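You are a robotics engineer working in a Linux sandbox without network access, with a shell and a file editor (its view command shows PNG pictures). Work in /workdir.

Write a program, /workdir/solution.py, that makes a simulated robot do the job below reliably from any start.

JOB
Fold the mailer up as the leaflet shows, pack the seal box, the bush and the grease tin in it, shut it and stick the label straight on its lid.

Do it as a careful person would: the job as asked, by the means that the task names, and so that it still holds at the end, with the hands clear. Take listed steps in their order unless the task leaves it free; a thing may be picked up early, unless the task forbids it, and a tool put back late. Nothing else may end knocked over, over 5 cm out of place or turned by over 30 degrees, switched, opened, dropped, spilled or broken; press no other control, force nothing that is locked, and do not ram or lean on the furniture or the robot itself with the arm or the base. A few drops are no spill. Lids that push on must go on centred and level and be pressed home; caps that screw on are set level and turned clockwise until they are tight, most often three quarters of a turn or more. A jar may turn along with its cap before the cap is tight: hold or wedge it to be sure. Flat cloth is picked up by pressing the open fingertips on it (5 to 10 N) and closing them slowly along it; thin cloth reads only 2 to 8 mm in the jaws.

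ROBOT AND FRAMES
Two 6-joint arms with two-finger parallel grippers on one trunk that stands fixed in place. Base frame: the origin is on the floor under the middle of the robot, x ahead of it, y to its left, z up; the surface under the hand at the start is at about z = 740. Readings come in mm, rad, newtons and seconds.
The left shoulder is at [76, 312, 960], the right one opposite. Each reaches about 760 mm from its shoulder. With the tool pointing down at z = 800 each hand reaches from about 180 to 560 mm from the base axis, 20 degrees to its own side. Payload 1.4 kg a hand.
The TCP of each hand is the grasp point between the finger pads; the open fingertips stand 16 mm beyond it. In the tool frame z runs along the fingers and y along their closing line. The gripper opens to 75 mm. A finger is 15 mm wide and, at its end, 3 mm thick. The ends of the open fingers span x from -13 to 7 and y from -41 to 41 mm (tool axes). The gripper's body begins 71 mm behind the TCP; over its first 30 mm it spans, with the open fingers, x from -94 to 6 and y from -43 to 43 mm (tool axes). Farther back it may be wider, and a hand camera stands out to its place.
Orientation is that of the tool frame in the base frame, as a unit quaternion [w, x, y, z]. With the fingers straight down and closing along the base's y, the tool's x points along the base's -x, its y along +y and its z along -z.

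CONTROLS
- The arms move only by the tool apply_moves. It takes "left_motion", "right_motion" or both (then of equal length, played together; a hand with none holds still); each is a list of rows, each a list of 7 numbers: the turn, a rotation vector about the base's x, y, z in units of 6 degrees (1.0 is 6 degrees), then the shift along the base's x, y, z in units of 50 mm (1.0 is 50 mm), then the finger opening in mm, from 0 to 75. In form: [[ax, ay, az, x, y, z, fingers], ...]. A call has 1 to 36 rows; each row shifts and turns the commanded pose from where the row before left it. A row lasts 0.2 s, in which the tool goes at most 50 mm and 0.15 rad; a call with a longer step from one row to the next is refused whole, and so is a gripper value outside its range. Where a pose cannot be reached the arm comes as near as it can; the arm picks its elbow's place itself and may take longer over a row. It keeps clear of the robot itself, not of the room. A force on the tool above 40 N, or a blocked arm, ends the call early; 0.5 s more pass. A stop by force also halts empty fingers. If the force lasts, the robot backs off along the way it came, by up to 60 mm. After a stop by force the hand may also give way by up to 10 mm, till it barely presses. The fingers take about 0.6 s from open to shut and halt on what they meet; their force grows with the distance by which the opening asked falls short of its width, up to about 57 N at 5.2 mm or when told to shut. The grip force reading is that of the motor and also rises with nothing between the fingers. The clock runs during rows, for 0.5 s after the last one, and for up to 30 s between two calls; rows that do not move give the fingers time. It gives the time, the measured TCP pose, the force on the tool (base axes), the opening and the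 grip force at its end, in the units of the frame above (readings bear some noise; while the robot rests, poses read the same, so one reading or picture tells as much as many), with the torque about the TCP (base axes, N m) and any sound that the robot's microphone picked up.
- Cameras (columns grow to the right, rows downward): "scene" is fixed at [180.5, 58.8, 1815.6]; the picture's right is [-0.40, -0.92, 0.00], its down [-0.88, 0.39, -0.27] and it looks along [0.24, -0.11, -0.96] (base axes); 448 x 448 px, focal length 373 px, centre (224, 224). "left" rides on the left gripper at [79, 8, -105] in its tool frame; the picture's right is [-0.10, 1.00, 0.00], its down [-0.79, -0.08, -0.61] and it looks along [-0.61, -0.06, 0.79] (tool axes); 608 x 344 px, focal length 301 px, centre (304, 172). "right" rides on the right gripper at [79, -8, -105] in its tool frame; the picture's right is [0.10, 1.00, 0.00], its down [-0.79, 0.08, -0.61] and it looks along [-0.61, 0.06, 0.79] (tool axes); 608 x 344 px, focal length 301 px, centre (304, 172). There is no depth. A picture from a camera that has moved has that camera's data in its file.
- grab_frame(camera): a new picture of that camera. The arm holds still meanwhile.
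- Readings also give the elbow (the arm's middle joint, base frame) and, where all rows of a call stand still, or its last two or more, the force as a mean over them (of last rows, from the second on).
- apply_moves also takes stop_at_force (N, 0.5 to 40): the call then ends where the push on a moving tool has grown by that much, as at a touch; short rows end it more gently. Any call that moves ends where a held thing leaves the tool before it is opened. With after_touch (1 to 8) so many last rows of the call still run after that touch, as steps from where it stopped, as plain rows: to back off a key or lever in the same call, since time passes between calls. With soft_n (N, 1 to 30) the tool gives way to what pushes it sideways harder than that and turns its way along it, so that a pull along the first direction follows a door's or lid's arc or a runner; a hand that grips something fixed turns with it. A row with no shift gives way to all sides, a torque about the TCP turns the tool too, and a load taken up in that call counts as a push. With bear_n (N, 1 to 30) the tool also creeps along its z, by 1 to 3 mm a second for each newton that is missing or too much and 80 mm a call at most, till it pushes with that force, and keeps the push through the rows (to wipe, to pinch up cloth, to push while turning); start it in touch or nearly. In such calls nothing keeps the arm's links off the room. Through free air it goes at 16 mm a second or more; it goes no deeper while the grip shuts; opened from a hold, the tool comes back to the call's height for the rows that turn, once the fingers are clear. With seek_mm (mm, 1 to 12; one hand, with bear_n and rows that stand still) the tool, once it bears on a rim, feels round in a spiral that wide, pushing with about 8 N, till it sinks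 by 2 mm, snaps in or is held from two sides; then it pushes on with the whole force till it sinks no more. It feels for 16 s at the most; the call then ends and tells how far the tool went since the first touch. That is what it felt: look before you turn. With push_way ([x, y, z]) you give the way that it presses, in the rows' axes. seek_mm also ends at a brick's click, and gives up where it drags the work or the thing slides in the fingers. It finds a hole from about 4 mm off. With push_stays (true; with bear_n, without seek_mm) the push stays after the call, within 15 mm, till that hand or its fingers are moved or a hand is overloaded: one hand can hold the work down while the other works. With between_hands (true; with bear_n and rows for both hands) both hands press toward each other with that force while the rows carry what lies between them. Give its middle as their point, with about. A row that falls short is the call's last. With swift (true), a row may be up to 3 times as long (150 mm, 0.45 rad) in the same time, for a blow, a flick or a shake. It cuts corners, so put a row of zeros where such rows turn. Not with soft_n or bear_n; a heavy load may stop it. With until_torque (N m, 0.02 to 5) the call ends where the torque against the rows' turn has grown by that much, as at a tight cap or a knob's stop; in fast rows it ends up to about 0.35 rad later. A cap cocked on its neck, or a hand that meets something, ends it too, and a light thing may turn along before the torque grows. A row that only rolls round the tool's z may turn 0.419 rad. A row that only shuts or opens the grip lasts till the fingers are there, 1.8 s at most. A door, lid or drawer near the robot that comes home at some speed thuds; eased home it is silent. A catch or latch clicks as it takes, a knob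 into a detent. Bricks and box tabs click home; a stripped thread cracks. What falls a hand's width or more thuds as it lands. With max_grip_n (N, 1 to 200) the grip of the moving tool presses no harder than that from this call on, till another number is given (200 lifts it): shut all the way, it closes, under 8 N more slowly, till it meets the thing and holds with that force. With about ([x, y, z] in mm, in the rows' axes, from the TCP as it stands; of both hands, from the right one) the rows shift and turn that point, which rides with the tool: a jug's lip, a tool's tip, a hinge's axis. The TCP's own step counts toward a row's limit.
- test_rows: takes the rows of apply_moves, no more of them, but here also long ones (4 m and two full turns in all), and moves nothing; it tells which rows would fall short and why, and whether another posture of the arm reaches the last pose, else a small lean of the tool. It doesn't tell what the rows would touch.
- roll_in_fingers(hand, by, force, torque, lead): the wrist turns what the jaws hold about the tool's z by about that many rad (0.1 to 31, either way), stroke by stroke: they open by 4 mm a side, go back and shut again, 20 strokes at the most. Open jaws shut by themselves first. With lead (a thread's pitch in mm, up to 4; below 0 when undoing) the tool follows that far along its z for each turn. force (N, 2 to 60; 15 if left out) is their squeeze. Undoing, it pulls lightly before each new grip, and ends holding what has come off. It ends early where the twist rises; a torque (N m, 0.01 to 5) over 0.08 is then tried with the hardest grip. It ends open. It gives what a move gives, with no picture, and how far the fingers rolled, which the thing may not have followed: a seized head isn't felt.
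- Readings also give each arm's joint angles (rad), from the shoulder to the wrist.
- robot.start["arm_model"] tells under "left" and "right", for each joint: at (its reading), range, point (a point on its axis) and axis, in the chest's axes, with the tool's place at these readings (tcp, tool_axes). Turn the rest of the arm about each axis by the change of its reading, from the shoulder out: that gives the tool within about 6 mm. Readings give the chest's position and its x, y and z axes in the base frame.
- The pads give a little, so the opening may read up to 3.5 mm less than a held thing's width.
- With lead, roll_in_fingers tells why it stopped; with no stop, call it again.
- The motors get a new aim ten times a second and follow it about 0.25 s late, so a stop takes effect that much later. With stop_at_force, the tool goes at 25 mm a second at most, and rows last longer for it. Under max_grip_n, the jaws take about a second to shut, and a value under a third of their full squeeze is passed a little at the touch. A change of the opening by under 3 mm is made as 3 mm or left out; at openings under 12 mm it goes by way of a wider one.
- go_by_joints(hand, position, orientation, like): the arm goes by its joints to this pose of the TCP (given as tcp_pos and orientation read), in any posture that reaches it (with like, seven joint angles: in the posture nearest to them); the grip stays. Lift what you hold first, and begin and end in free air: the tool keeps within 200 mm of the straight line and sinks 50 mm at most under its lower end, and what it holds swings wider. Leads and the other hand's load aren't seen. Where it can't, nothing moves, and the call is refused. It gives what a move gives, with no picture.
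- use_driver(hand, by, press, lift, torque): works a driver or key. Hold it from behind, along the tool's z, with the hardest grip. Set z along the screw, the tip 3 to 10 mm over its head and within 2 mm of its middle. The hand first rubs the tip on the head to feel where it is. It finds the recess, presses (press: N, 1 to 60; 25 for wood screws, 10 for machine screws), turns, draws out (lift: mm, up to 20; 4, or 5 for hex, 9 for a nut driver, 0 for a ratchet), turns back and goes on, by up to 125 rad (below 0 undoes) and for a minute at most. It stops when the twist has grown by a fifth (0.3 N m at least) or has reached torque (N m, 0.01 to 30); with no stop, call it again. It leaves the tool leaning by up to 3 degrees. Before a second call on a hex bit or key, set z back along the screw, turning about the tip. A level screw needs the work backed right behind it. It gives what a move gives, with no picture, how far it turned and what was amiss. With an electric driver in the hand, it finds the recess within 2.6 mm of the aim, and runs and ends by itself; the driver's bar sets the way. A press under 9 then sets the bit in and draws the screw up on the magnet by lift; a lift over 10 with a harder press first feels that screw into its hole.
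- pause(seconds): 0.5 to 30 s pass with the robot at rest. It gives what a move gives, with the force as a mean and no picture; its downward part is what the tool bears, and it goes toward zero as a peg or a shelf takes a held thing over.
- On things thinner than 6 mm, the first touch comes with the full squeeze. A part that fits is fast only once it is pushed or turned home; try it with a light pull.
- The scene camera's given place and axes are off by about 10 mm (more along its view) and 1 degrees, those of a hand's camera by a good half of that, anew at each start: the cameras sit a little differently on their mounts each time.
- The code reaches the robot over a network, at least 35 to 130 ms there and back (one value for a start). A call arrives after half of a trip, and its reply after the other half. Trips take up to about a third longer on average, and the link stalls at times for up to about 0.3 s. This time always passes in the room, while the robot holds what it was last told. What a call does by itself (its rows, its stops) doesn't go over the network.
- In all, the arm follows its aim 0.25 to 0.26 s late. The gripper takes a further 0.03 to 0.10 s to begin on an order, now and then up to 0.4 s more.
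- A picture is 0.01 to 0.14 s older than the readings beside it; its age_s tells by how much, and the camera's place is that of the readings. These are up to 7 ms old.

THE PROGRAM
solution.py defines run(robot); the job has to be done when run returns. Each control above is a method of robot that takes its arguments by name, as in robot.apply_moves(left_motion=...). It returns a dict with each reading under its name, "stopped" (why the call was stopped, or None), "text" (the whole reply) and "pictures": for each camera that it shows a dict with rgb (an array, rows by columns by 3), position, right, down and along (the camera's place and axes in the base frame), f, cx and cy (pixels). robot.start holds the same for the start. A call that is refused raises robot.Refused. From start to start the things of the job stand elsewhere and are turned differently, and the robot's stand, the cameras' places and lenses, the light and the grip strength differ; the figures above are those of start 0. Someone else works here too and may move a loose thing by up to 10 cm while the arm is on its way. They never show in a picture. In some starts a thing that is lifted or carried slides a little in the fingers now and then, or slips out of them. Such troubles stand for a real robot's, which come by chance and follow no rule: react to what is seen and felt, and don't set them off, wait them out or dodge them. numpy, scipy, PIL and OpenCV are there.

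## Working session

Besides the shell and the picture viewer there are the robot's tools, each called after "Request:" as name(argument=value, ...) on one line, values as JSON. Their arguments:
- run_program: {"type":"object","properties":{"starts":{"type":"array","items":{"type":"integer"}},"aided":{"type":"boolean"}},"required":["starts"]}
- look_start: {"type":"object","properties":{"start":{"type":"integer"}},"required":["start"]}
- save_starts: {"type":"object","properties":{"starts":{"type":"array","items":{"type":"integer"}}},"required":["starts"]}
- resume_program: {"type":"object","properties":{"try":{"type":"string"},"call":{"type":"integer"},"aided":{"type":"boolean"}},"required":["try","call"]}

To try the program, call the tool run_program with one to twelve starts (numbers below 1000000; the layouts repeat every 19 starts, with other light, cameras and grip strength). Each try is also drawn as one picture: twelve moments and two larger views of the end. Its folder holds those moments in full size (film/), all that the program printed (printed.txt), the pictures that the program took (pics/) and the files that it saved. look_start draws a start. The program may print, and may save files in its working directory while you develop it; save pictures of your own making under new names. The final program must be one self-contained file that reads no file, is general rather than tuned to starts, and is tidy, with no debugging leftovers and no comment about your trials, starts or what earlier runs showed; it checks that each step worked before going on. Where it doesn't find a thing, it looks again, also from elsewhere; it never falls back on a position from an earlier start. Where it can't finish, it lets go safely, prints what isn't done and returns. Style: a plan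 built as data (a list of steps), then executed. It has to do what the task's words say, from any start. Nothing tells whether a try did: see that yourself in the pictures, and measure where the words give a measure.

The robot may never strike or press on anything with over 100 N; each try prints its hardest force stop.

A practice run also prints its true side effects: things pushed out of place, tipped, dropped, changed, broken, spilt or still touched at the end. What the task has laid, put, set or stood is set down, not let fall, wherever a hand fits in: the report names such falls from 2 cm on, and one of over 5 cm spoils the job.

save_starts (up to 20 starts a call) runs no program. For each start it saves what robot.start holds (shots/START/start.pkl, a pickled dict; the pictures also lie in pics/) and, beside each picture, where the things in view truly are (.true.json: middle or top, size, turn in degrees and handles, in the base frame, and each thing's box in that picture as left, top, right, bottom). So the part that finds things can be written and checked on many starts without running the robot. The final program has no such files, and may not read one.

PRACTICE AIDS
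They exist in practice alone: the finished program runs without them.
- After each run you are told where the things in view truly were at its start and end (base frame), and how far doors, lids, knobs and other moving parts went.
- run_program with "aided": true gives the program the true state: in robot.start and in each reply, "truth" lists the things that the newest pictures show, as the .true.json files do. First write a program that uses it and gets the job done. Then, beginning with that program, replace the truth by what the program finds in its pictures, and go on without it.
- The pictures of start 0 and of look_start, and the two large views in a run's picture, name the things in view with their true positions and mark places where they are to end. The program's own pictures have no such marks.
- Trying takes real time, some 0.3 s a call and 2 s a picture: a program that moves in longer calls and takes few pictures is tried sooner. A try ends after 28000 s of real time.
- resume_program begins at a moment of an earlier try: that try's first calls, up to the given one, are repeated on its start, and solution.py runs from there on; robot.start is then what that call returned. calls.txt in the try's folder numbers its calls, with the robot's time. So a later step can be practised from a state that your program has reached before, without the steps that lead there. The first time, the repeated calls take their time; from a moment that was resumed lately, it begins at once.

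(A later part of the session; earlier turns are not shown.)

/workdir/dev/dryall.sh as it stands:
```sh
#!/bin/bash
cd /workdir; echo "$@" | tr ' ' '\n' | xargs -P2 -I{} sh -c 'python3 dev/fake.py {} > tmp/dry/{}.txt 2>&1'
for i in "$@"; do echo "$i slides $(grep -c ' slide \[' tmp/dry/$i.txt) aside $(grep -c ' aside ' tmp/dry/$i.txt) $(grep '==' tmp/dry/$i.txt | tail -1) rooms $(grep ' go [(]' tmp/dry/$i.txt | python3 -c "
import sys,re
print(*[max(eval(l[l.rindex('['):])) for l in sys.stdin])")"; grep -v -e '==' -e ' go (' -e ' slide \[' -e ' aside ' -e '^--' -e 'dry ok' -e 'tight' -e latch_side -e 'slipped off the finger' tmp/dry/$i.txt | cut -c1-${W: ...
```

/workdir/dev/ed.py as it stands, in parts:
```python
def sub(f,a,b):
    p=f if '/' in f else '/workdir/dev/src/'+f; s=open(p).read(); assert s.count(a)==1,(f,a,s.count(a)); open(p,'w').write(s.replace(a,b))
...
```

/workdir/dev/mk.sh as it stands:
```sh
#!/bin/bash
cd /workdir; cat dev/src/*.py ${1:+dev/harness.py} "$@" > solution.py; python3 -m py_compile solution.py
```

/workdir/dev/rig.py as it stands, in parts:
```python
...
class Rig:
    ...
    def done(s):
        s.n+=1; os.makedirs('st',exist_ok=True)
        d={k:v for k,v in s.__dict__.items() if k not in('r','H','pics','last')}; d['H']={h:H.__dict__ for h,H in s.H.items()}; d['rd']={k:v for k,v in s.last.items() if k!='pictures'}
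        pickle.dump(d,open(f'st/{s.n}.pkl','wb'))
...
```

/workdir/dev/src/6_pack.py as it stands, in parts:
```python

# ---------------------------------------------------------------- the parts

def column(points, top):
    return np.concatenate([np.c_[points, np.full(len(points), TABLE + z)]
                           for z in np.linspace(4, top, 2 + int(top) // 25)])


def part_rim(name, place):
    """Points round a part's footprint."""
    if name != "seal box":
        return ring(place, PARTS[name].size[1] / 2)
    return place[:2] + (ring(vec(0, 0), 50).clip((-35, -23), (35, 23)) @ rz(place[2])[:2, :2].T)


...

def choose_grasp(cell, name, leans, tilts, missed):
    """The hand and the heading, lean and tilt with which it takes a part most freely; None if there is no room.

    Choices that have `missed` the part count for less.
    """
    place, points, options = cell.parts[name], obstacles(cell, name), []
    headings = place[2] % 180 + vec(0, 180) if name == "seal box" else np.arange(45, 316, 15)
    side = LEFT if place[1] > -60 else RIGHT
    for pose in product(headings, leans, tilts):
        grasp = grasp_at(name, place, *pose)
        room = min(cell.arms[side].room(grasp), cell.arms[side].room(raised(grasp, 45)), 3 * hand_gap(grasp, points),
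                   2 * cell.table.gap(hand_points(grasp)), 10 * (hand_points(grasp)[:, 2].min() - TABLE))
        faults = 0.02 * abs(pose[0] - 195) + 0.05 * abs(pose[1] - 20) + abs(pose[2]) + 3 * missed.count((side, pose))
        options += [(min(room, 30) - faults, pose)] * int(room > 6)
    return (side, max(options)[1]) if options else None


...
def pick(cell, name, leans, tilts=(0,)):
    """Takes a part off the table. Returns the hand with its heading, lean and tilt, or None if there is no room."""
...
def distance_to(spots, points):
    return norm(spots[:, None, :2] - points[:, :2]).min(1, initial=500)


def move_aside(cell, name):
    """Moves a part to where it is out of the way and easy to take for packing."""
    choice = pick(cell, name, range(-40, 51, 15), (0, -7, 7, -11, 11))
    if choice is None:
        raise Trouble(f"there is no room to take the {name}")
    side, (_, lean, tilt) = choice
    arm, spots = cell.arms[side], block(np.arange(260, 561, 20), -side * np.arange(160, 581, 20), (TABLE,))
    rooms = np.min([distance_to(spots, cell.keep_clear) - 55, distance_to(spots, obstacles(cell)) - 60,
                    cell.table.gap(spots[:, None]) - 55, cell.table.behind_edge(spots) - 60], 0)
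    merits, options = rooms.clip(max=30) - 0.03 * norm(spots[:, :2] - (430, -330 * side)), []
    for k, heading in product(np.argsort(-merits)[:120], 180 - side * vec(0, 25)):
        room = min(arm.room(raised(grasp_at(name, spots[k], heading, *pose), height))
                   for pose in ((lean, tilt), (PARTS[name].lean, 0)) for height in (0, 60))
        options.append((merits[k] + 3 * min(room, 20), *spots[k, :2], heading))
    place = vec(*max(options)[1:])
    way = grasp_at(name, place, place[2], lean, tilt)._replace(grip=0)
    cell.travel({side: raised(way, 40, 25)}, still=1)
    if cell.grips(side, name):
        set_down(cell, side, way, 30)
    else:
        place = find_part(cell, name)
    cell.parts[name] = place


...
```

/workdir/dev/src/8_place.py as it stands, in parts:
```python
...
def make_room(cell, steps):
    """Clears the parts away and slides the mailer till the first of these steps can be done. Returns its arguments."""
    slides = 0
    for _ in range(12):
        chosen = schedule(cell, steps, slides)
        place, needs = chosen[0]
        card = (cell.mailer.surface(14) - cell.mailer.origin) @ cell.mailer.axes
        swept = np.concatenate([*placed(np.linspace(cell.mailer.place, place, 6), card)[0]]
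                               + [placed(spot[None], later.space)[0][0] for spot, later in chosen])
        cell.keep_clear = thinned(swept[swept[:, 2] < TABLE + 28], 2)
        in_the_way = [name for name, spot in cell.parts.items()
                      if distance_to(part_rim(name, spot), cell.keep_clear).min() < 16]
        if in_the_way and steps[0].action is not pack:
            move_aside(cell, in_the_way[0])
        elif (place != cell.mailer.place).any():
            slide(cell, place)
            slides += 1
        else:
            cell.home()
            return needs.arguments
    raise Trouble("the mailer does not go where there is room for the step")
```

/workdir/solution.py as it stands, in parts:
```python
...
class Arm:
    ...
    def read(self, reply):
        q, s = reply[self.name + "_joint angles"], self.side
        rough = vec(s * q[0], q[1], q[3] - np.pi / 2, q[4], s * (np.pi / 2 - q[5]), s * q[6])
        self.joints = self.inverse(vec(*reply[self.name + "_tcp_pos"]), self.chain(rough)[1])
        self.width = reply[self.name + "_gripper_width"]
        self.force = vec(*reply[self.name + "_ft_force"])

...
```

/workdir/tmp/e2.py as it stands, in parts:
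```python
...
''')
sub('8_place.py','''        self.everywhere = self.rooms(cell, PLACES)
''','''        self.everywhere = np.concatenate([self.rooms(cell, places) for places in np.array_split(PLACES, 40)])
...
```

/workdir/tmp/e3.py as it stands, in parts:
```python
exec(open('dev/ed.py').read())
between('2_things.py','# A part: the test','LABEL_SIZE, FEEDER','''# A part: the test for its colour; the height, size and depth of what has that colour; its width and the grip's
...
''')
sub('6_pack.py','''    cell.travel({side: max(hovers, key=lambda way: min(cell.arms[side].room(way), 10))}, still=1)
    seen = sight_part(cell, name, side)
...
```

```bash
cd /workdir; grep -ln distance_transform_edt dev/*.py; grep -n "def _tinit" -A3 dev/fake.py dev/dry.py | cut -c1-160; for f in $(grep -l "def _tinit" dev/*.py); do sed -i 's/^\(def _tinit.*:\)$/from scipy.ndimage import distance_transform_edt\n\1/' $f; done; dev/mk.sh dev/x9.py; OMP_NUM_THREADS=1 FAST=1 N=2 dev/dryall.sh 2 3 2>&1 | tail -30 | cut -c1-200; dev/mk.sh; grep -c distance_transform_edt solution.py; wc -l solution.py
```

```text
dev/dry.py
dev/dry.py:47:def _tinit(s,views,loose,label):
dev/dry.py-48-    import glob
dev/dry.py-49-    s.shape=np.array([150,280,60]); solid=np.zeros(s.shape,bool); p=_pl('label'); e,f=ROOM[FAKE.i%19]; s.edge=vec(0,e); my=_pl('mailer')[1]
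dev/dry.py-50-    for zone in TRUNK_ZONES: solid[tuple(slice(low, high + 1) for low, high in s.cells(zone))] = True
2 slides 7 aside 3 == call 561 t=1063 press the label on straight ok rooms 6 11 28 28 38 11 39 24 11 6 16 32 44 86 90 76 21 41 31 30 35 22
   raised in ['move_aside:2024', 'move_aside:2803', 'make_room:2473', 'make_room:2799', 'attempt:2583', 'attempt:2796']
crease the back wall: there is no room to take the bush
3 slides 7 aside 2 == call 550 t=1067 press the label on straight ok rooms 36 28 37 31 31 11 43 38 43 28 22 22 18 52 91 95 78 21 41 33 35 36 27
0
2627 solution.py
```

```bash
cd /workdir; cat > tmp/e4.py <<'EOF'
exec(open('dev/ed.py').read())
sub('6_pack.py','''# ---------------------------------------------------------------- the parts

''','''# ---------------------------------------------------------------- the parts

ANY_LEAN, ANY_TILT = range(-40, 51, 15), (0, -7, 7, -11, 11)


''')
sub('6_pack.py','pick(cell, name, range(-40, 51, 15), (0, -7, 7, -11, 11))','pick(cell, name, ANY_LEAN, ANY_TILT)')
sub('6_pack.py','def choose_grasp(cell, name, leans, tilts, missed):','def choose_grasp(cell, name, leans, tilts, missed=()):')
sub('8_place.py','''                      if distance_to(part_rim(name, spot), cell.keep_clear).min() < 16]
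''','''                      if distance_to(part_rim(name, spot), cell.keep_clear).min() < 16
                      and (not cell.failures or choose_grasp(cell, name, ANY_LEAN, ANY_TILT))]
''')
sub('8_place.py','''    """Clears the parts away and slides the mailer till the first of these steps can be done. Returns its arguments."""
''','''    """Clears the parts away and slides the mailer till the first of these steps can be done. Returns its arguments.

    After a failure, a part that there is no room to take is left for later.
    """
''')
EOF
python3 tmp/e4.py; dev/mk.sh dev/x9.py; OMP_NUM_THREADS=1 FAST=1 N=2 dev/dryall.sh 3 10 2>&1 | tail -30 | cut -c1-200; dev/mk.sh;  rm -rf dev/src_123; cp -r dev/src dev/src_123; awk 'length>120{print FILENAME": "FNR": "$0}' solution.py; tail -1 tmp/mem.log
```

```text
3 slides 6 aside 2 == call 540 t=1055 press the label on straight ok rooms 41 16 21 31 31 21 22 38 42 27 18 23 23 52 91 92 77 16 36 31 36 34 31
10 slides 5 aside 1 == call 515 t=1013 press the label on straight ok rooms 39 40 16 24 23 24 31 25 45 29 24 42 28 60 95 95 75 20 36 29 36 46 28
09:56:18 MemAvailable: 3540596 kB oom_kill 2
```

Request:
run_program(starts=[173,174,185,186,187,188,189,190,191,192,193,194])

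```text
start 173: the program ran to its end; ended at 1529 s after 765 calls; force stops 0; side effects: none; picture: runs/123_start173/film.png
truly, at the start (base frame, mm): mailer middle [431.0, 134.0, 741.0], turned -86.0 degrees; seal box middle [308.0, 402.0, 748.0], turned -155.0 degrees; mailer inside top [435.0, 135.0, 743.0], turned -86.0 degrees; bush middle [572.0, 328.0, 749.0], turned 164.0 degrees; grease tin middle [525.0, 404.0, 749.0], turned -95.0 degrees; label middle [466.0, -234.0, 815.0], turned -88.0 degrees; mailer right front ear middle [357.0, 18.0, 741.0], turned to -0.0 degrees (shut 90.0, open 0.0); mailer front wall middle [348.0, 128.0, 741.0], turned to 0.0 degrees (shut 90.0, open 0.0); mailer left front ear middle [341.0, 239.0, 741.0], turned to -0.0 degrees (shut 90.0, open 0.0); mailer left inner wall middle [417.0, 320.0, 741.0], turned to 0.0 degrees (shut 90.0, open 0.0); mailer left wall top middle [420.0, 287.0, 741.0], turned to 0.0 degrees (shut 90.0, open 0.0); mailer right outer wall middle [440.0, 14.0, 741.0], turned to -0.0 degrees (shut 90.0, open 0.0); mailer right wall top middle [442.0, -19.0, 741.0], turned to 0.0 degrees (shut 90.0, open 0.0); mailer right inner wall middle [445.0, -51.0, 741.0], turned to 0.0 degrees (shut 90.0, open 0.0); mailer left outer wall middle [422.0, 255.0, 741.0], turned to -0.0 degrees (shut 90.0, open 0.0); mailer left back ear middle [505.0, 251.0, 741.0], turned to 0.0 degrees (shut 90.0, open 0.0)
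truly, at the end (base frame, mm): label middle [418.0, 60.0, 800.0], turned -75.0 degrees; mailer left wall top middle [394.0, 158.0, 801.0], turned to 81.3 degrees (shut 90.0, open 0.0); mailer left outer wall middle [394.0, 161.0, 771.0], turned to 89.6 degrees (shut 90.0, open 0.0); label feeder middle [504.0, -233.0, 777.0], turned -88.0 degrees; mailer left inner wall middle [395.0, 154.0, 773.0], turned to 97.9 degrees (shut 90.0, open 0.0); mailer left lid wing middle [398.0, 149.0, 777.0], turned to 91.8 degrees (shut 90.0, open 0.0); mailer lid middle [417.0, 73.0, 798.0], turned to 91.3 degrees (shut 90.0, open 0.0); mailer front wall middle [364.0, 59.0, 771.0], turned to 89.4 degrees (shut 90.0, open 0.0); mailer tuck flap middle [367.0, 60.0, 770.0], turned to 88.3 degrees (shut 90.0, open 0.0); mailer back wall middle [469.0, 87.0, 771.0], turned to 91.0 degrees (shut 90.0, open 0.0); mailer right wall top middle [439.0, -12.0, 801.0], turned to 83.5 degrees (shut 90.0, open 0.0); mailer right outer wall middle [440.0, -15.0, 771.0], turned to 89.6 degrees (shut 90.0, open 0.0); mailer right inner wall middle [438.0, -8.0, 772.0], turned to 95.8 degrees (shut 90.0, open 0.0)
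truly, parts that move: mailer right front ear turns from 90 (shut) to 0 (open) degrees: -0 at the start, -0 to 163.1 on the way, 89.5 at the end; mailer front wall turns from 90 (shut) to 0 (open) degrees: 0 at the start, 0 to 127.2 on the way, 89.4 at the end; mailer left front ear turns from 90 (shut) to 0 (open) degrees: -0 at the start, -0 to 165.5 on the way, 89.5 at the end; mailer left inner wall turns from 90 (shut) to 0 (open) degrees: 0 at the start, 0 to 110 on the way, 97.9 at the end; mailer left wall top turns from 90 (shut) to 0 (open) degrees: 0 at the start, 0 to 98 on the way, 81.3 at the end; mailer right outer wall turns from 90 (shut) to 0 (open) degrees: -0 at the start, -0 to 91.1 on the way, 89.6 at the end; mailer right wall top turns from 90 (shut) to 0 (open) degrees: 0 at the start, -0.2 to 95.6 on the way, 83.5 at the end; mailer right inner wall turns from 90 (shut) to 0 (open) degrees: 0 at the start, 0 to 106.8 on the way, 95.8 at the end

start 174: the program ran to its end; ended at 1577 s after 767 calls; force stops 0; side effects: none; picture: runs/123_start174/film.png
truly, at the start (base frame, mm): mailer middle [245.0, 94.0, 741.0], turned -115.0 degrees; seal box middle [281.0, 374.0, 748.0], turned 87.0 degrees; mailer inside top [248.0, 93.0, 743.0], turned -115.0 degrees; bush middle [366.0, 400.0, 749.0], turned -15.0 degrees; grease tin middle [502.0, 329.0, 749.0], turned 42.0 degrees; label middle [472.0, -247.0, 815.0], turned -105.0 degrees; mailer right back ear middle [272.0, -41.0, 741.0], turned to 0.0 degrees (shut 90.0, open 0.0); mailer back wall middle [320.0, 59.0, 741.0], turned to -0.0 degrees (shut 90.0, open 0.0); mailer right outer wall middle [193.0, -15.0, 741.0], turned to -0.0 degrees (shut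 90.0, open 0.0); mailer right wall top middle [179.0, -44.0, 741.0], turned to 0.0 degrees (shut 90.0, open 0.0); mailer right lid wing middle [352.0, -68.0, 741.0], turned to 0.0 degrees (shut 90.0, open 0.0); mailer lid middle [394.0, 24.0, 741.0], turned to -0.0 degrees (shut 90.0, open 0.0); mailer right inner wall middle [165.0, -74.0, 741.0], turned to 0.0 degrees (shut 90.0, open 0.0); mailer front wall middle [169.0, 130.0, 741.0], turned to 0.0 degrees (shut 90.0, open 0.0); mailer left back ear middle [366.0, 160.0, 741.0], turned to 0.0 degrees (shut 90.0, open 0.0); mailer left inner wall middle [324.0, 262.0, 741.0], turned to 0.0 degrees (shut 90.0, open 0.0)
truly, at the end (base frame, mm): label middle [461.0, 40.0, 800.0], turned -76.0 degrees; label feeder middle [509.0, -257.0, 777.0], turned -105.0 degrees; mailer left wall top middle [431.0, 144.0, 801.0], turned to 82.1 degrees (shut 90.0, open 0.0); mailer left outer wall middle [430.0, 148.0, 771.0], turned to 89.6 degrees (shut 90.0, open 0.0); mailer left inner wall middle [432.0, 141.0, 772.0], turned to 97.1 degrees (shut 90.0, open 0.0); mailer left lid wing middle [435.0, 136.0, 777.0], turned to 92.3 degrees (shut 90.0, open 0.0); mailer lid middle [454.0, 60.0, 798.0], turned to 91.5 degrees (shut 90.0, open 0.0); mailer front wall middle [401.0, 46.0, 771.0], turned to 89.4 degrees (shut 90.0, open 0.0); mailer tuck flap middle [404.0, 46.0, 770.0], turned to 88.1 degrees (shut 90.0, open 0.0); mailer back wall middle [505.0, 73.0, 771.0], turned to 91.0 degrees (shut 90.0, open 0.0); mailer right wall top middle [476.0, -25.0, 801.0], turned to 79.9 degrees (shut 90.0, open 0.0); mailer right outer wall middle [477.0, -28.0, 771.0], turned to 89.6 degrees (shut 90.0, open 0.0); mailer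 right inner wall middle [475.0, -22.0, 773.0], turned to 99.3 degrees (shut 90.0, open 0.0)
truly, parts that move: mailer right back ear turns from 90 (shut) to 0 (open) degrees: 0 at the start, -6.6 to 172 on the way, 89.5 at the end; mailer back wall turns from 90 (shut) to 0 (open) degrees: -0 at the start, -0 to 139 on the way, 91 at the end; mailer right outer wall turns from 90 (shut) to 0 (open) degrees: -0 at the start, -0 to 90.7 on the way, 89.6 at the end; mailer right wall top turns from 90 (shut) to 0 (open) degrees: 0 at the start, -0.1 to 94.4 on the way, 79.9 at the end; mailer right lid wing turns from 90 (shut) to 0 (open) degrees: 0 at the start, -1.1 to 156.7 on the way, 91.7 at the end; mailer lid turns from 90 (shut) to 0 (open) degrees: -0 at the start, -37.9 to 91.5 on the way, 91.5 at the end; mailer right inner wall turns from 90 (shut) to 0 (open) degrees: 0 at the start, 0 to 110.9 on the way, 99.3 at the end; mailer front wall turns from 90 (shut) to 0 (open) degrees: 0 at the start, 0 to 122.7 on the way, 89.4 at the end

start 185: the program ran to its end; ended at 1438 s after 720 calls; force stops 0; side effects: none; picture: runs/123_start185/film.png
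truly, at the start (base frame, mm): mailer middle [286.0, -100.0, 741.0], turned -92.0 degrees; seal box middle [438.0, 207.0, 748.0], turned 50.0 degrees; mailer inside top [290.0, -100.0, 743.0], turned -92.0 degrees; bush middle [397.0, 126.0, 749.0], turned 22.0 degrees; grease tin middle [444.0, 299.0, 749.0], turned 107.0 degrees; label middle [319.0, -447.0, 815.0], turned -61.0 degrees; mailer left inner wall middle [293.0, 86.0, 741.0], turned to 0.0 degrees (shut 90.0, open 0.0); mailer left wall top middle [292.0, 53.0, 741.0], turned to 0.0 degrees (shut 90.0, open 0.0); mailer right outer wall middle [282.0, -220.0, 741.0], turned to -0.0 degrees (shut 90.0, open 0.0); mailer left outer wall middle [290.0, 21.0, 741.0], turned to -0.0 degrees (shut 90.0, open 0.0); mailer back wall middle [370.0, -103.0, 741.0], turned to -0.0 degrees (shut 90.0, open 0.0); mailer right back ear middle [365.0, -214.0, 741.0], turned to 0.0 degrees (shut 90.0, open 0.0); mailer right wall top middle [281.0, -253.0, 741.0], turned to 0.0 degrees (shut 90.0, open 0.0); mailer front wall middle [203.0, -97.0, 741.0], turned to 0.0 degrees (shut 90.0, open 0.0); mailer right front ear middle [200.0, -208.0, 741.0], turned to -0.0 degrees (shut 90.0, open 0.0); mailer left back ear middle [372.0, 8.0, 741.0], turned to 0.0 degrees (shut 90.0, open 0.0)
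truly, at the end (base frame, mm): label middle [445.0, 50.0, 800.0], turned -79.0 degrees; label feeder middle [352.0, -428.0, 777.0], turned -61.0 degrees; mailer left wall top middle [426.0, 160.0, 801.0], turned to 81.2 degrees (shut 90.0, open 0.0); mailer left outer wall middle [425.0, 163.0, 771.0], turned to 89.6 degrees (shut 90.0, open 0.0); mailer left inner wall middle [427.0, 157.0, 773.0], turned to 98.0 degrees (shut 90.0, open 0.0); mailer left lid wing middle [429.0, 151.0, 777.0], turned to 94.3 degrees (shut 90.0, open 0.0); mailer lid middle [443.0, 74.0, 798.0], turned to 91.5 degrees (shut 90.0, open 0.0); mailer front wall middle [389.0, 64.0, 771.0], turned to 89.4 degrees (shut 90.0, open 0.0); mailer tuck flap middle [392.0, 64.0, 770.0], turned to 88.1 degrees (shut 90.0, open 0.0); mailer back wall middle [495.0, 84.0, 771.0], turned to 91.0 degrees (shut 90.0, open 0.0); mailer right wall top middle [459.0, -12.0, 801.0], turned to 81.8 degrees (shut 90.0, open 0.0); mailer right outer wall middle [460.0, -15.0, 771.0], turned to 89.6 degrees (shut 90.0, open 0.0); mailer right inner wall middle [459.0, -8.0, 772.0], turned to 97.4 degrees (shut 90.0, open 0.0)
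truly, parts that move: mailer left inner wall turns from 90 (shut) to 0 (open) degrees: 0 at the start, 0 to 110.6 on the way, 98 at the end; mailer left wall top turns from 90 (shut) to 0 (open) degrees: 0 at the start, -0.1 to 98.1 on the way, 81.2 at the end; mailer right outer wall turns from 90 (shut) to 0 (open) degrees: -0 at the start, -0 to 90.6 on the way, 89.6 at the end; mailer left outer wall turns from 90 (shut) to 0 (open) degrees: -0 at the start, -0 to 90.6 on the way, 89.6 at the end; mailer back wall turns from 90 (shut) to 0 (open) degrees: -0 at the start, -0 to 138.4 on the way, 91 at the end; mailer right back ear turns from 90 (shut) to 0 (open) degrees: 0 at the start, -5.6 to 170.3 on the way, 89.5 at the end; mailer right wall top turns from 90 (shut) to 0 (open) degrees: 0 at the start, -0.2 to 96.1 on the way, 81.8 at the end; mailer front wall turns from 90 (shut) to 0 (open) degrees: 0 at the start, 0 to 121.5 on the way, 89.4 at the end

start 186: the program ran to its end; ended at 1577 s after 769 calls; force stops 0; side effects: none; picture: runs/123_start186/film.png
truly, at the start (base frame, mm): mailer middle [341.0, 0.0, 741.0], turned -103.0 degrees; seal box middle [256.0, 249.0, 748.0], turned 165.0 degrees; mailer inside top [345.0, -1.0, 743.0], turned -103.0 degrees; bush middle [334.0, 325.0, 749.0], turned -108.0 degrees; grease tin middle [504.0, 175.0, 749.0], turned 29.0 degrees; label middle [420.0, -254.0, 815.0], turned -114.0 degrees; mailer right front ear middle [236.0, -90.0, 741.0], turned to -0.0 degrees (shut 90.0, open 0.0); mailer front wall middle [260.0, 19.0, 741.0], turned to 0.0 degrees (shut 90.0, open 0.0); mailer right outer wall middle [315.0, -117.0, 741.0], turned to -0.0 degrees (shut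 90.0, open 0.0); mailer right wall top middle [307.0, -149.0, 741.0], turned to 0.0 degrees (shut 90.0, open 0.0); mailer right inner wall middle [300.0, -181.0, 741.0], turned to 0.0 degrees (shut 90.0, open 0.0); mailer right back ear middle [397.0, -126.0, 741.0], turned to 0.0 degrees (shut 90.0, open 0.0); mailer back wall middle [423.0, -18.0, 741.0], turned to -0.0 degrees (shut 90.0, open 0.0); mailer left front ear middle [285.0, 127.0, 741.0], turned to -0.0 degrees (shut 90.0, open 0.0); mailer left outer wall middle [367.0, 118.0, 741.0], turned to -0.0 degrees (shut 90.0, open 0.0); mailer left inner wall middle [382.0, 181.0, 741.0], turned to 0.0 degrees (shut 90.0, open 0.0)
truly, at the end (base frame, mm): label middle [453.0, 96.0, 800.0], turned -79.0 degrees; mailer left wall top middle [430.0, 204.0, 801.0], turned to 82.3 degrees (shut 90.0, open 0.0); label feeder middle [454.0, -269.0, 777.0], turned -114.0 degrees; mailer left outer wall middle [429.0, 207.0, 771.0], turned to 89.6 degrees (shut 90.0, open 0.0); mailer left inner wall middle [431.0, 200.0, 772.0], turned to 96.9 degrees (shut 90.0, open 0.0); mailer left lid wing middle [433.0, 195.0, 777.0], turned to 92.8 degrees (shut 90.0, open 0.0); mailer lid middle [449.0, 118.0, 798.0], turned to 91.5 degrees (shut 90.0, open 0.0); mailer front wall middle [395.0, 107.0, 771.0], turned to 89.4 degrees (shut 90.0, open 0.0); mailer tuck flap middle [398.0, 108.0, 770.0], turned to 88.1 degrees (shut 90.0, open 0.0); mailer back wall middle [501.0, 130.0, 771.0], turned to 91.0 degrees (shut 90.0, open 0.0); mailer right wall top middle [467.0, 33.0, 801.0], turned to 80.6 degrees (shut 90.0, open 0.0); mailer right inner wall middle [466.0, 36.0, 773.0], turned to 98.6 degrees (shut 90.0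, open 0.0); mailer right outer wall middle [468.0, 29.0, 771.0], turned to 89.6 degrees (shut 90.0, open 0.0)
truly, parts that move: mailer right front ear turns from 90 (shut) to 0 (open) degrees: -0 at the start, -0 to 166.2 on the way, 89.6 at the end; mailer front wall turns from 90 (shut) to 0 (open) degrees: 0 at the start, 0 to 131.9 on the way, 89.4 at the end; mailer right outer wall turns from 90 (shut) to 0 (open) degrees: -0 at the start, -0 to 90.8 on the way, 89.6 at the end; mailer right wall top turns from 90 (shut) to 0 (open) degrees: 0 at the start, 0 to 92.3 on the way, 80.6 at the end; mailer right inner wall turns from 90 (shut) to 0 (open) degrees: 0 at the start, 0 to 109.2 on the way, 98.6 at the end; mailer right back ear turns from 90 (shut) to 0 (open) degrees: 0 at the start, -7.4 to 172 on the way, 89.8 at the end; mailer back wall turns from 90 (shut) to 0 (open) degrees: -0 at the start, -0 to 139.7 on the way, 91 at the end; mailer left front ear turns from 90 (shut) to 0 (open) degrees: -0 at the start, -0 to 171.8 on the way, 89.5 at the end
shut the lid: the finger has slipped off the tuck flap

start 187: the program ran to its end; ended at 1490 s after 740 calls; force stops 0; side effects: none; picture: runs/123_start187/film.png
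truly, at the start (base frame, mm): mailer middle [354.0, -152.0, 741.0], turned -96.0 degrees; seal box middle [394.0, 276.0, 748.0], turned -49.0 degrees; mailer inside top [358.0, -152.0, 743.0], turned -96.0 degrees; bush middle [493.0, 115.0, 749.0], turned 159.0 degrees; grease tin middle [631.0, 136.0, 749.0], turned 51.0 degrees; label middle [343.0, -451.0, 815.0], turned -109.0 degrees; mailer front wall middle [271.0, -143.0, 741.0], turned to 0.0 degrees (shut 90.0, open 0.0); mailer left front ear middle [284.0, -33.0, 741.0], turned to -0.0 degrees (shut 90.0, open 0.0); mailer right front ear middle [260.0, -254.0, 741.0], turned to -0.0 degrees (shut 90.0, open 0.0); mailer left outer wall middle [366.0, -32.0, 741.0], turned to -0.0 degrees (shut 90.0, open 0.0); mailer back wall middle [437.0, -161.0, 741.0], turned to -0.0 degrees (shut 90.0, open 0.0); mailer right outer wall middle [341.0, -272.0, 741.0], turned to -0.0 degrees (shut 90.0, open 0.0); mailer left wall top middle [370.0, 1.0, 741.0], turned to 0.0 degrees (shut 90.0, open 0.0); mailer right wall top middle [338.0, -304.0, 741.0], turned to 0.0 degrees (shut 90.0, open 0.0); mailer left back ear middle [447.0, -50.0, 741.0], turned to 0.0 degrees (shut 90.0, open 0.0); mailer right back ear middle [424.0, -271.0, 741.0], turned to 0.0 degrees (shut 90.0, open 0.0)
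truly, at the end (base frame, mm): label middle [435.0, 68.0, 800.0], turned -77.0 degrees; label feeder middle [379.0, -464.0, 777.0], turned -109.0 degrees; mailer left wall top middle [412.0, 171.0, 801.0], turned to 81.4 degrees (shut 90.0, open 0.0); mailer left outer wall middle [411.0, 174.0, 771.0], turned to 89.6 degrees (shut 90.0, open 0.0); mailer left inner wall middle [413.0, 168.0, 773.0], turned to 97.8 degrees (shut 90.0, open 0.0); mailer left lid wing middle [415.0, 162.0, 777.0], turned to 93.7 degrees (shut 90.0, open 0.0); mailer lid middle [433.0, 86.0, 798.0], turned to 91.5 degrees (shut 90.0, open 0.0); mailer front wall middle [379.0, 73.0, 771.0], turned to 89.4 degrees (shut 90.0, open 0.0); mailer tuck flap middle [382.0, 74.0, 770.0], turned to 88.1 degrees (shut 90.0, open 0.0); mailer back wall middle [484.0, 99.0, 771.0], turned to 91.0 degrees (shut 90.0, open 0.0); mailer right wall top middle [453.0, 1.0, 801.0], turned to 80.2 degrees (shut 90.0, open 0.0); mailer right inner wall middle [452.0, 4.0, 773.0], turned to 99.0 degrees (shut 90.0, open 0.0); mailer right outer wall middle [453.0, -2.0, 771.0], turned to 89.6 degrees (shut 90.0, open 0.0)
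truly, parts that move: mailer front wall turns from 90 (shut) to 0 (open) degrees: 0 at the start, 0 to 121.7 on the way, 89.4 at the end; mailer left front ear turns from 90 (shut) to 0 (open) degrees: -0 at the start, -0 to 162.2 on the way, 89.5 at the end; mailer right front ear turns from 90 (shut) to 0 (open) degrees: -0 at the start, -0 to 164.7 on the way, 89.5 at the end; mailer left outer wall turns from 90 (shut) to 0 (open) degrees: -0 at the start, -0 to 90.5 on the way, 89.6 at the end; mailer back wall turns from 90 (shut) to 0 (open) degrees: -0 at the start, -0 to 137.3 on the way, 91 at the end; mailer right outer wall turns from 90 (shut) to 0 (open) degrees: -0 at the start, -0 to 90.7 on the way, 89.6 at the end; mailer left wall top turns from 90 (shut) to 0 (open) degrees: 0 at the start, -0.1 to 98.1 on the way, 81.4 at the end; mailer right wall top turns from 90 (shut) to 0 (open) degrees: 0 at the start, -0.2 to 94.7 on the way, 80.2 at the end
shut the lid: the finger has slipped off the tuck flap

start 188: the program ran to its end; ended at 1533 s after 724 calls; force stops 0; side effects: none; picture: runs/123_start188/film.png
truly, at the start (base frame, mm): mailer middle [281.0, -40.0, 741.0], turned -58.0 degrees; seal box middle [272.0, 205.0, 748.0], turned -20.0 degrees; mailer inside top [285.0, -38.0, 743.0], turned -58.0 degrees; bush middle [360.0, 298.0, 749.0], turned 92.0 degrees; grease tin middle [419.0, 224.0, 749.0], turned 143.0 degrees; label middle [431.0, -315.0, 815.0], turned -60.0 degrees; mailer right outer wall middle [346.0, -142.0, 741.0], turned to -0.0 degrees (shut 90.0, open 0.0); mailer right wall top middle [363.0, -169.0, 741.0], turned to 0.0 degrees (shut 90.0, open 0.0); mailer right front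 ear middle [271.0, -178.0, 741.0], turned to -0.0 degrees (shut 90.0, open 0.0); mailer right back ear middle [410.0, -90.0, 741.0], turned to 0.0 degrees (shut 90.0, open 0.0); mailer left lid wing middle [368.0, 134.0, 741.0], turned to 0.0 degrees (shut 90.0, open 0.0); mailer right inner wall middle [380.0, -197.0, 741.0], turned to 0.0 degrees (shut 90.0, open 0.0); mailer front wall middle [211.0, -84.0, 741.0], turned to 0.0 degrees (shut 90.0, open 0.0); mailer back wall middle [352.0, 5.0, 741.0], turned to -0.0 degrees (shut 90.0, open 0.0); mailer left back ear middle [291.0, 98.0, 741.0], turned to 0.0 degrees (shut 90.0, open 0.0); mailer right lid wing middle [476.0, -37.0, 741.0], turned to 0.0 degrees (shut 90.0, open 0.0)
truly, at the end (base frame, mm): label middle [450.0, 70.0, 800.0], turned -73.0 degrees; label feeder middle [464.0, -296.0, 777.0], turned -60.0 degrees; mailer left wall top middle [418.0, 171.0, 801.0], turned to 84.2 degrees (shut 90.0, open 0.0); mailer left outer wall middle [417.0, 174.0, 771.0], turned to 89.6 degrees (shut 90.0, open 0.0); mailer left inner wall middle [419.0, 167.0, 772.0], turned to 95.1 degrees (shut 90.0, open 0.0); mailer left lid wing middle [422.0, 162.0, 777.0], turned to 94.1 degrees (shut 90.0, open 0.0); mailer lid middle [446.0, 88.0, 798.0], turned to 91.5 degrees (shut 90.0, open 0.0); mailer front wall middle [394.0, 71.0, 771.0], turned to 89.4 degrees (shut 90.0, open 0.0); mailer tuck flap middle [396.0, 72.0, 770.0], turned to 88.1 degrees (shut 90.0, open 0.0); mailer back wall middle [496.0, 104.0, 771.0], turned to 91.0 degrees (shut 90.0, open 0.0); mailer right wall top middle [472.0, 4.0, 801.0], turned to 80.2 degrees (shut 90.0, open 0.0); mailer right outer wall middle [473.0, 1.0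, 771.0], turned to 89.6 degrees (shut 90.0, open 0.0); mailer right inner wall middle [471.0, 8.0, 773.0], turned to 99.0 degrees (shut 90.0, open 0.0)
truly, parts that move: mailer right outer wall turns from 90 (shut) to 0 (open) degrees: -0 at the start, -0 to 91.4 on the way, 89.6 at the end; mailer right wall top turns from 90 (shut) to 0 (open) degrees: 0 at the start, -0.2 to 92.4 on the way, 80.2 at the end; mailer right front ear turns from 90 (shut) to 0 (open) degrees: -0 at the start, -0 to 158.5 on the way, 89.5 at the end; mailer right back ear turns from 90 (shut) to 0 (open) degrees: 0 at the start, -6.4 to 172 on the way, 89.5 at the end; mailer left lid wing turns from 90 (shut) to 0 (open) degrees: 0 at the start, -1.5 to 161.3 on the way, 94.1 at the end; mailer right inner wall turns from 90 (shut) to 0 (open) degrees: 0 at the start, -0.1 to 110.4 on the way, 99 at the end; mailer front wall turns from 90 (shut) to 0 (open) degrees: 0 at the start, 0 to 110.8 on the way, 89.4 at the end; mailer back wall turns from 90 (shut) to 0 (open) degrees: -0 at the start, -0 to 138.9 on the way, 91 at the end

start 189: the program ran to its end; ended at 1573 s after 759 calls; force stops 0; side effects: none; picture: runs/123_start189/film.png
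truly, at the start (base frame, mm): mailer middle [371.0, -14.0, 741.0], turned -95.0 degrees; seal box middle [305.0, 251.0, 748.0], turned 58.0 degrees; mailer inside top [375.0, -14.0, 743.0], turned -95.0 degrees; bush middle [252.0, 155.0, 749.0], turned -147.0 degrees; grease tin middle [412.0, 361.0, 749.0], turned 136.0 degrees; label middle [413.0, -334.0, 815.0], turned -122.0 degrees; mailer left inner wall middle [386.0, 171.0, 741.0], turned to 0.0 degrees (shut 90.0, open 0.0); mailer right front ear middle [280.0, -118.0, 741.0], turned to -0.0 degrees (shut 90.0, open 0.0); mailer left wall top middle [383.0, 139.0, 741.0], turned to 0.0 degrees (shut 90.0, open 0.0); mailer right outer wall middle [361.0, -134.0, 741.0], turned to -0.0 degrees (shut 90.0, open 0.0); mailer right wall top middle [359.0, -166.0, 741.0], turned to 0.0 degrees (shut 90.0, open 0.0); mailer left front ear middle [298.0, 104.0, 741.0], turned to -0.0 degrees (shut 90.0, open 0.0); mailer left outer wall middle [381.0, 107.0, 741.0], turned to -0.0 degrees (shut 90.0, open 0.0); mailer front wall middle [288.0, -7.0, 741.0], turned to 0.0 degrees (shut 90.0, open 0.0); mailer right inner wall middle [356.0, -199.0, 741.0], turned to 0.0 degrees (shut 90.0, open 0.0); mailer right back ear middle [444.0, -131.0, 741.0], turned to 0.0 degrees (shut 90.0, open 0.0)
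truly, at the end (base frame, mm): label middle [449.0, 75.0, 800.0], turned -79.0 degrees; label feeder middle [445.0, -355.0, 777.0], turned -122.0 degrees; mailer left wall top middle [427.0, 179.0, 801.0], turned to 81.2 degrees (shut 90.0, open 0.0); mailer left outer wall middle [426.0, 182.0, 771.0], turned to 89.6 degrees (shut 90.0, open 0.0); mailer left inner wall middle [427.0, 175.0, 773.0], turned to 98.0 degrees (shut 90.0, open 0.0); mailer left lid wing middle [429.0, 170.0, 777.0], turned to 92.8 degrees (shut 90.0, open 0.0); mailer lid middle [446.0, 93.0, 798.0], turned to 91.2 degrees (shut 90.0, open 0.0); mailer front wall middle [393.0, 81.0, 771.0], turned to 89.4 degrees (shut 90.0, open 0.0); mailer tuck flap middle [396.0, 82.0, 770.0], turned to 88.3 degrees (shut 90.0, open 0.0); mailer back wall middle [498.0, 105.0, 771.0], turned to 91.0 degrees (shut 90.0, open 0.0); mailer right wall top middle [465.0, 7.0, 801.0], turned to 82.9 degrees (shut 90.0, open 0.0); mailer right inner wall middle [464.0, 11.0, 772.0], turned to 96.4 degrees (shut 90.0, open 0.0)
truly, parts that move: mailer left inner wall turns from 90 (shut) to 0 (open) degrees: 0 at the start, 0 to 111.3 on the way, 98 at the end; mailer right front ear turns from 90 (shut) to 0 (open) degrees: -0 at the start, -0 to 164.5 on the way, 89.5 at the end; mailer left wall top turns from 90 (shut) to 0 (open) degrees: 0 at the start, -0.2 to 97.8 on the way, 81.2 at the end; mailer right outer wall turns from 90 (shut) to 0 (open) degrees: -0 at the start, -0 to 90.6 on the way, 89.6 at the end; mailer right wall top turns from 90 (shut) to 0 (open) degrees: 0 at the start, 0 to 83.1 on the way, 82.9 at the end; mailer left front ear turns from 90 (shut) to 0 (open) degrees: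 -0 at the start, -0 to 166 on the way, 89.5 at the end; mailer left outer wall turns from 90 (shut) to 0 (open) degrees: -0 at the start, -0 to 90.7 on the way, 89.6 at the end; mailer front wall turns from 90 (shut) to 0 (open) degrees: 0 at the start, 0 to 126.2 on the way, 89.4 at the end

start 190: the program ran to its end; ended at 1522 s after 740 calls; force stops 0; side effects: none; picture: runs/123_start190/film.png
truly, at the start (base frame, mm): mailer middle [348.0, -16.0, 741.0], turned -110.0 degrees; seal box middle [540.0, 325.0, 748.0], turned 172.0 degrees; mailer inside top [352.0, -17.0, 743.0], turned -110.0 degrees; bush middle [264.0, 166.0, 749.0], turned 145.0 degrees; grease tin middle [518.0, 162.0, 749.0], turned 98.0 degrees; label middle [490.0, -373.0, 815.0], turned -111.0 degrees; mailer right outer wall middle [307.0, -129.0, 741.0], turned to -0.0 degrees (shut 90.0, open 0.0); mailer right wall top middle [296.0, -160.0, 741.0], turned to 0.0 degrees (shut 90.0, open 0.0); mailer right inner wall middle [285.0, -191.0, 741.0], turned to 0.0 degrees (shut 90.0, open 0.0); mailer right front ear middle [233.0, -93.0, 741.0], turned to -0.0 degrees (shut 90.0, open 0.0); mailer right back ear middle [388.0, -148.0, 741.0], turned to 0.0 degrees (shut 90.0, open 0.0); mailer front wall middle [270.0, 12.0, 741.0], turned to 0.0 degrees (shut 90.0, open 0.0); mailer back wall middle [427.0, -44.0, 741.0], turned to -0.0 degrees (shut 90.0, open 0.0); mailer right lid wing middle [470.0, -167.0, 741.0], turned to 0.0 degrees (shut 90.0, open 0.0); mailer lid middle [504.0, -72.0, 741.0], turned to -0.0 degrees (shut 90.0, open 0.0); mailer left outer wall middle [389.0, 98.0, 741.0], turned to -0.0 degrees (shut 90.0, open 0.0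)
truly, at the end (base frame, mm): label middle [433.0, 21.0, 800.0], turned -78.0 degrees; label feeder middle [526.0, -387.0, 777.0], turned -111.0 degrees; mailer left wall top middle [408.0, 126.0, 801.0], turned to 81.1 degrees (shut 90.0, open 0.0); mailer left outer wall middle [407.0, 129.0, 771.0], turned to 89.6 degrees (shut 90.0, open 0.0); mailer left inner wall middle [409.0, 122.0, 773.0], turned to 98.1 degrees (shut 90.0, open 0.0); mailer left lid wing middle [411.0, 117.0, 777.0], turned to 91.7 degrees (shut 90.0, open 0.0); mailer right wall top middle [448.0, -45.0, 801.0], turned to 82.7 degrees (shut 90.0, open 0.0); mailer lid middle [429.0, 41.0, 798.0], turned to 91.5 degrees (shut 90.0, open 0.0); mailer right outer wall middle [449.0, -48.0, 771.0], turned to 89.6 degrees (shut 90.0, open 0.0); mailer right inner wall middle [448.0, -41.0, 772.0], turned to 96.5 degrees (shut 90.0, open 0.0); mailer front wall middle [375.0, 28.0, 771.0], turned to 89.4 degrees (shut 90.0, open 0.0); mailer tuck flap middle [378.0, 29.0, 770.0], turned to 88.1 degrees (shut 90.0, open 0.0); mailer right lid wing middle [447.0, -36.0, 777.0], turned to 92.6 degrees (shut 90.0, open 0.0); mailer back wall middle [480.0, 53.0, 771.0], turned to 91.0 degrees (shut 90.0, open 0.0)
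truly, parts that move: mailer right outer wall turns from 90 (shut) to 0 (open) degrees: -0 at the start, -0 to 90.5 on the way, 89.6 at the end; mailer right wall top turns from 90 (shut) to 0 (open) degrees: 0 at the start, -0.2 to 97.9 on the way, 82.7 at the end; mailer right inner wall turns from 90 (shut) to 0 (open) degrees: 0 at the start, -0.1 to 109.6 on the way, 96.5 at the end; mailer right front ear turns from 90 (shut) to 0 (open) degrees: -0 at the start, -0 to 163 on the way, 89.5 at the end; mailer right back ear turns from 90 (shut) to 0 (open) degrees: 0 at the start, -5.8 to 172 on the way, 89.5 at the end; mailer front wall turns from 90 (shut) to 0 (open) degrees: 0 at the start, 0 to 124.4 on the way, 89.4 at the end; mailer back wall turns from 90 (shut) to 0 (open) degrees: -0 at the start, -0 to 138.6 on the way, 91 at the end; mailer right lid wing turns from 90 (shut) to 0 (open) degrees: 0 at the start, -1.1 to 158.3 on the way, 92.6 at the end

start 191: the program ran to its end; ended at 1522 s after 717 calls; force stops 0; side effects: none; picture: runs/123_start191/film.png
truly, at the start (base frame, mm): mailer middle [331.0, 72.0, 741.0], turned -81.0 degrees; seal box middle [490.0, 367.0, 748.0], turned 46.0 degrees; mailer inside top [334.0, 72.0, 743.0], turned -81.0 degrees; bush middle [405.0, 312.0, 749.0], turned 41.0 degrees; grease tin middle [403.0, 437.0, 749.0], turned 81.0 degrees; label middle [488.0, -248.0, 815.0], turned -69.0 degrees; mailer right front ear middle [267.0, -51.0, 741.0], turned to -0.0 degrees (shut 90.0, open 0.0); mailer left inner wall middle [302.0, 255.0, 741.0], turned to 0.0 degrees (shut 90.0, open 0.0); mailer front wall middle [248.0, 59.0, 741.0], turned to -0.0 degrees (shut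 90.0, open 0.0); mailer right outer wall middle [349.0, -47.0, 741.0], turned to -0.0 degrees (shut 90.0, open 0.0); mailer left wall top middle [307.0, 223.0, 741.0], turned to 0.0 degrees (shut 90.0, open 0.0); mailer right wall top middle [354.0, -80.0, 741.0], turned to 0.0 degrees (shut 90.0, open 0.0); mailer left outer wall middle [312.0, 191.0, 741.0], turned to -0.0 degrees (shut 90.0, open 0.0); mailer left back ear middle [395.0, 194.0, 741.0], turned to 0.0 degrees (shut 90.0, open 0.0); mailer right inner wall middle [359.0, -112.0, 741.0], turned to 0.0 degrees (shut 90.0, open 0.0); mailer right back ear middle [429.0, -25.0, 741.0], turned to 0.0 degrees (shut 90.0, open 0.0)
truly, at the end (base frame, mm): label middle [446.0, 47.0, 800.0], turned -75.0 degrees; mailer left wall top middle [417.0, 152.0, 801.0], turned to 80.9 degrees (shut 90.0, open 0.0); mailer left outer wall middle [416.0, 155.0, 771.0], turned to 89.6 degrees (shut 90.0, open 0.0); mailer left inner wall middle [417.0, 149.0, 773.0], turned to 98.3 degrees (shut 90.0, open 0.0); mailer left lid wing middle [419.0, 143.0, 777.0], turned to 93.3 degrees (shut 90.0, open 0.0); label feeder middle [523.0, -235.0, 777.0], turned -69.0 degrees; mailer lid middle [435.0, 66.0, 798.0], turned to 91.5 degrees (shut 90.0, open 0.0); mailer front wall middle [381.0, 55.0, 771.0], turned to 89.4 degrees (shut 90.0, open 0.0); mailer tuck flap middle [384.0, 56.0, 770.0], turned to 88.1 degrees (shut 90.0, open 0.0); mailer back wall middle [487.0, 77.0, 771.0], turned to 91.0 degrees (shut 90.0, open 0.0); mailer right wall top middle [452.0, -19.0, 801.0], turned to 82.1 degrees (shut 90.0, open 0.0); mailer right outer wall middle [453.0, -23.0, 771.0], turned to 89.6 degrees (shut 90.0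, open 0.0); mailer right inner wall middle [452.0, -16.0, 772.0], turned to 97.1 degrees (shut 90.0, open 0.0)
truly, parts that move: mailer right front ear turns from 90 (shut) to 0 (open) degrees: -0 at the start, -0 to 164.5 on the way, 89.5 at the end; mailer left inner wall turns from 90 (shut) to 0 (open) degrees: 0 at the start, 0 to 110.8 on the way, 98.3 at the end; mailer front wall turns from 90 (shut) to 0 (open) degrees: -0 at the start, -0 to 125.3 on the way, 89.4 at the end; mailer right outer wall turns from 90 (shut) to 0 (open) degrees: -0 at the start, -0 to 90.5 on the way, 89.6 at the end; mailer left wall top turns from 90 (shut) to 0 (open) degrees: 0 at the start, -0.1 to 98 on the way, 80.9 at the end; mailer right wall top turns from 90 (shut) to 0 (open) degrees: 0 at the start, -0.4 to 97.8 on the way, 82.1 at the end; mailer left outer wall turns from 90 (shut) to 0 (open) degrees: -0 at the start, -0 to 90.7 on the way, 89.6 at the end; mailer left back ear turns from 90 (shut) to 0 (open) degrees: 0 at the start, -6.7 to 172 on the way, 89.5 at the end

start 192: the program ran to its end; ended at 1591 s after 753 calls; force stops 0; side effects: none; picture: runs/123_start192/film.png
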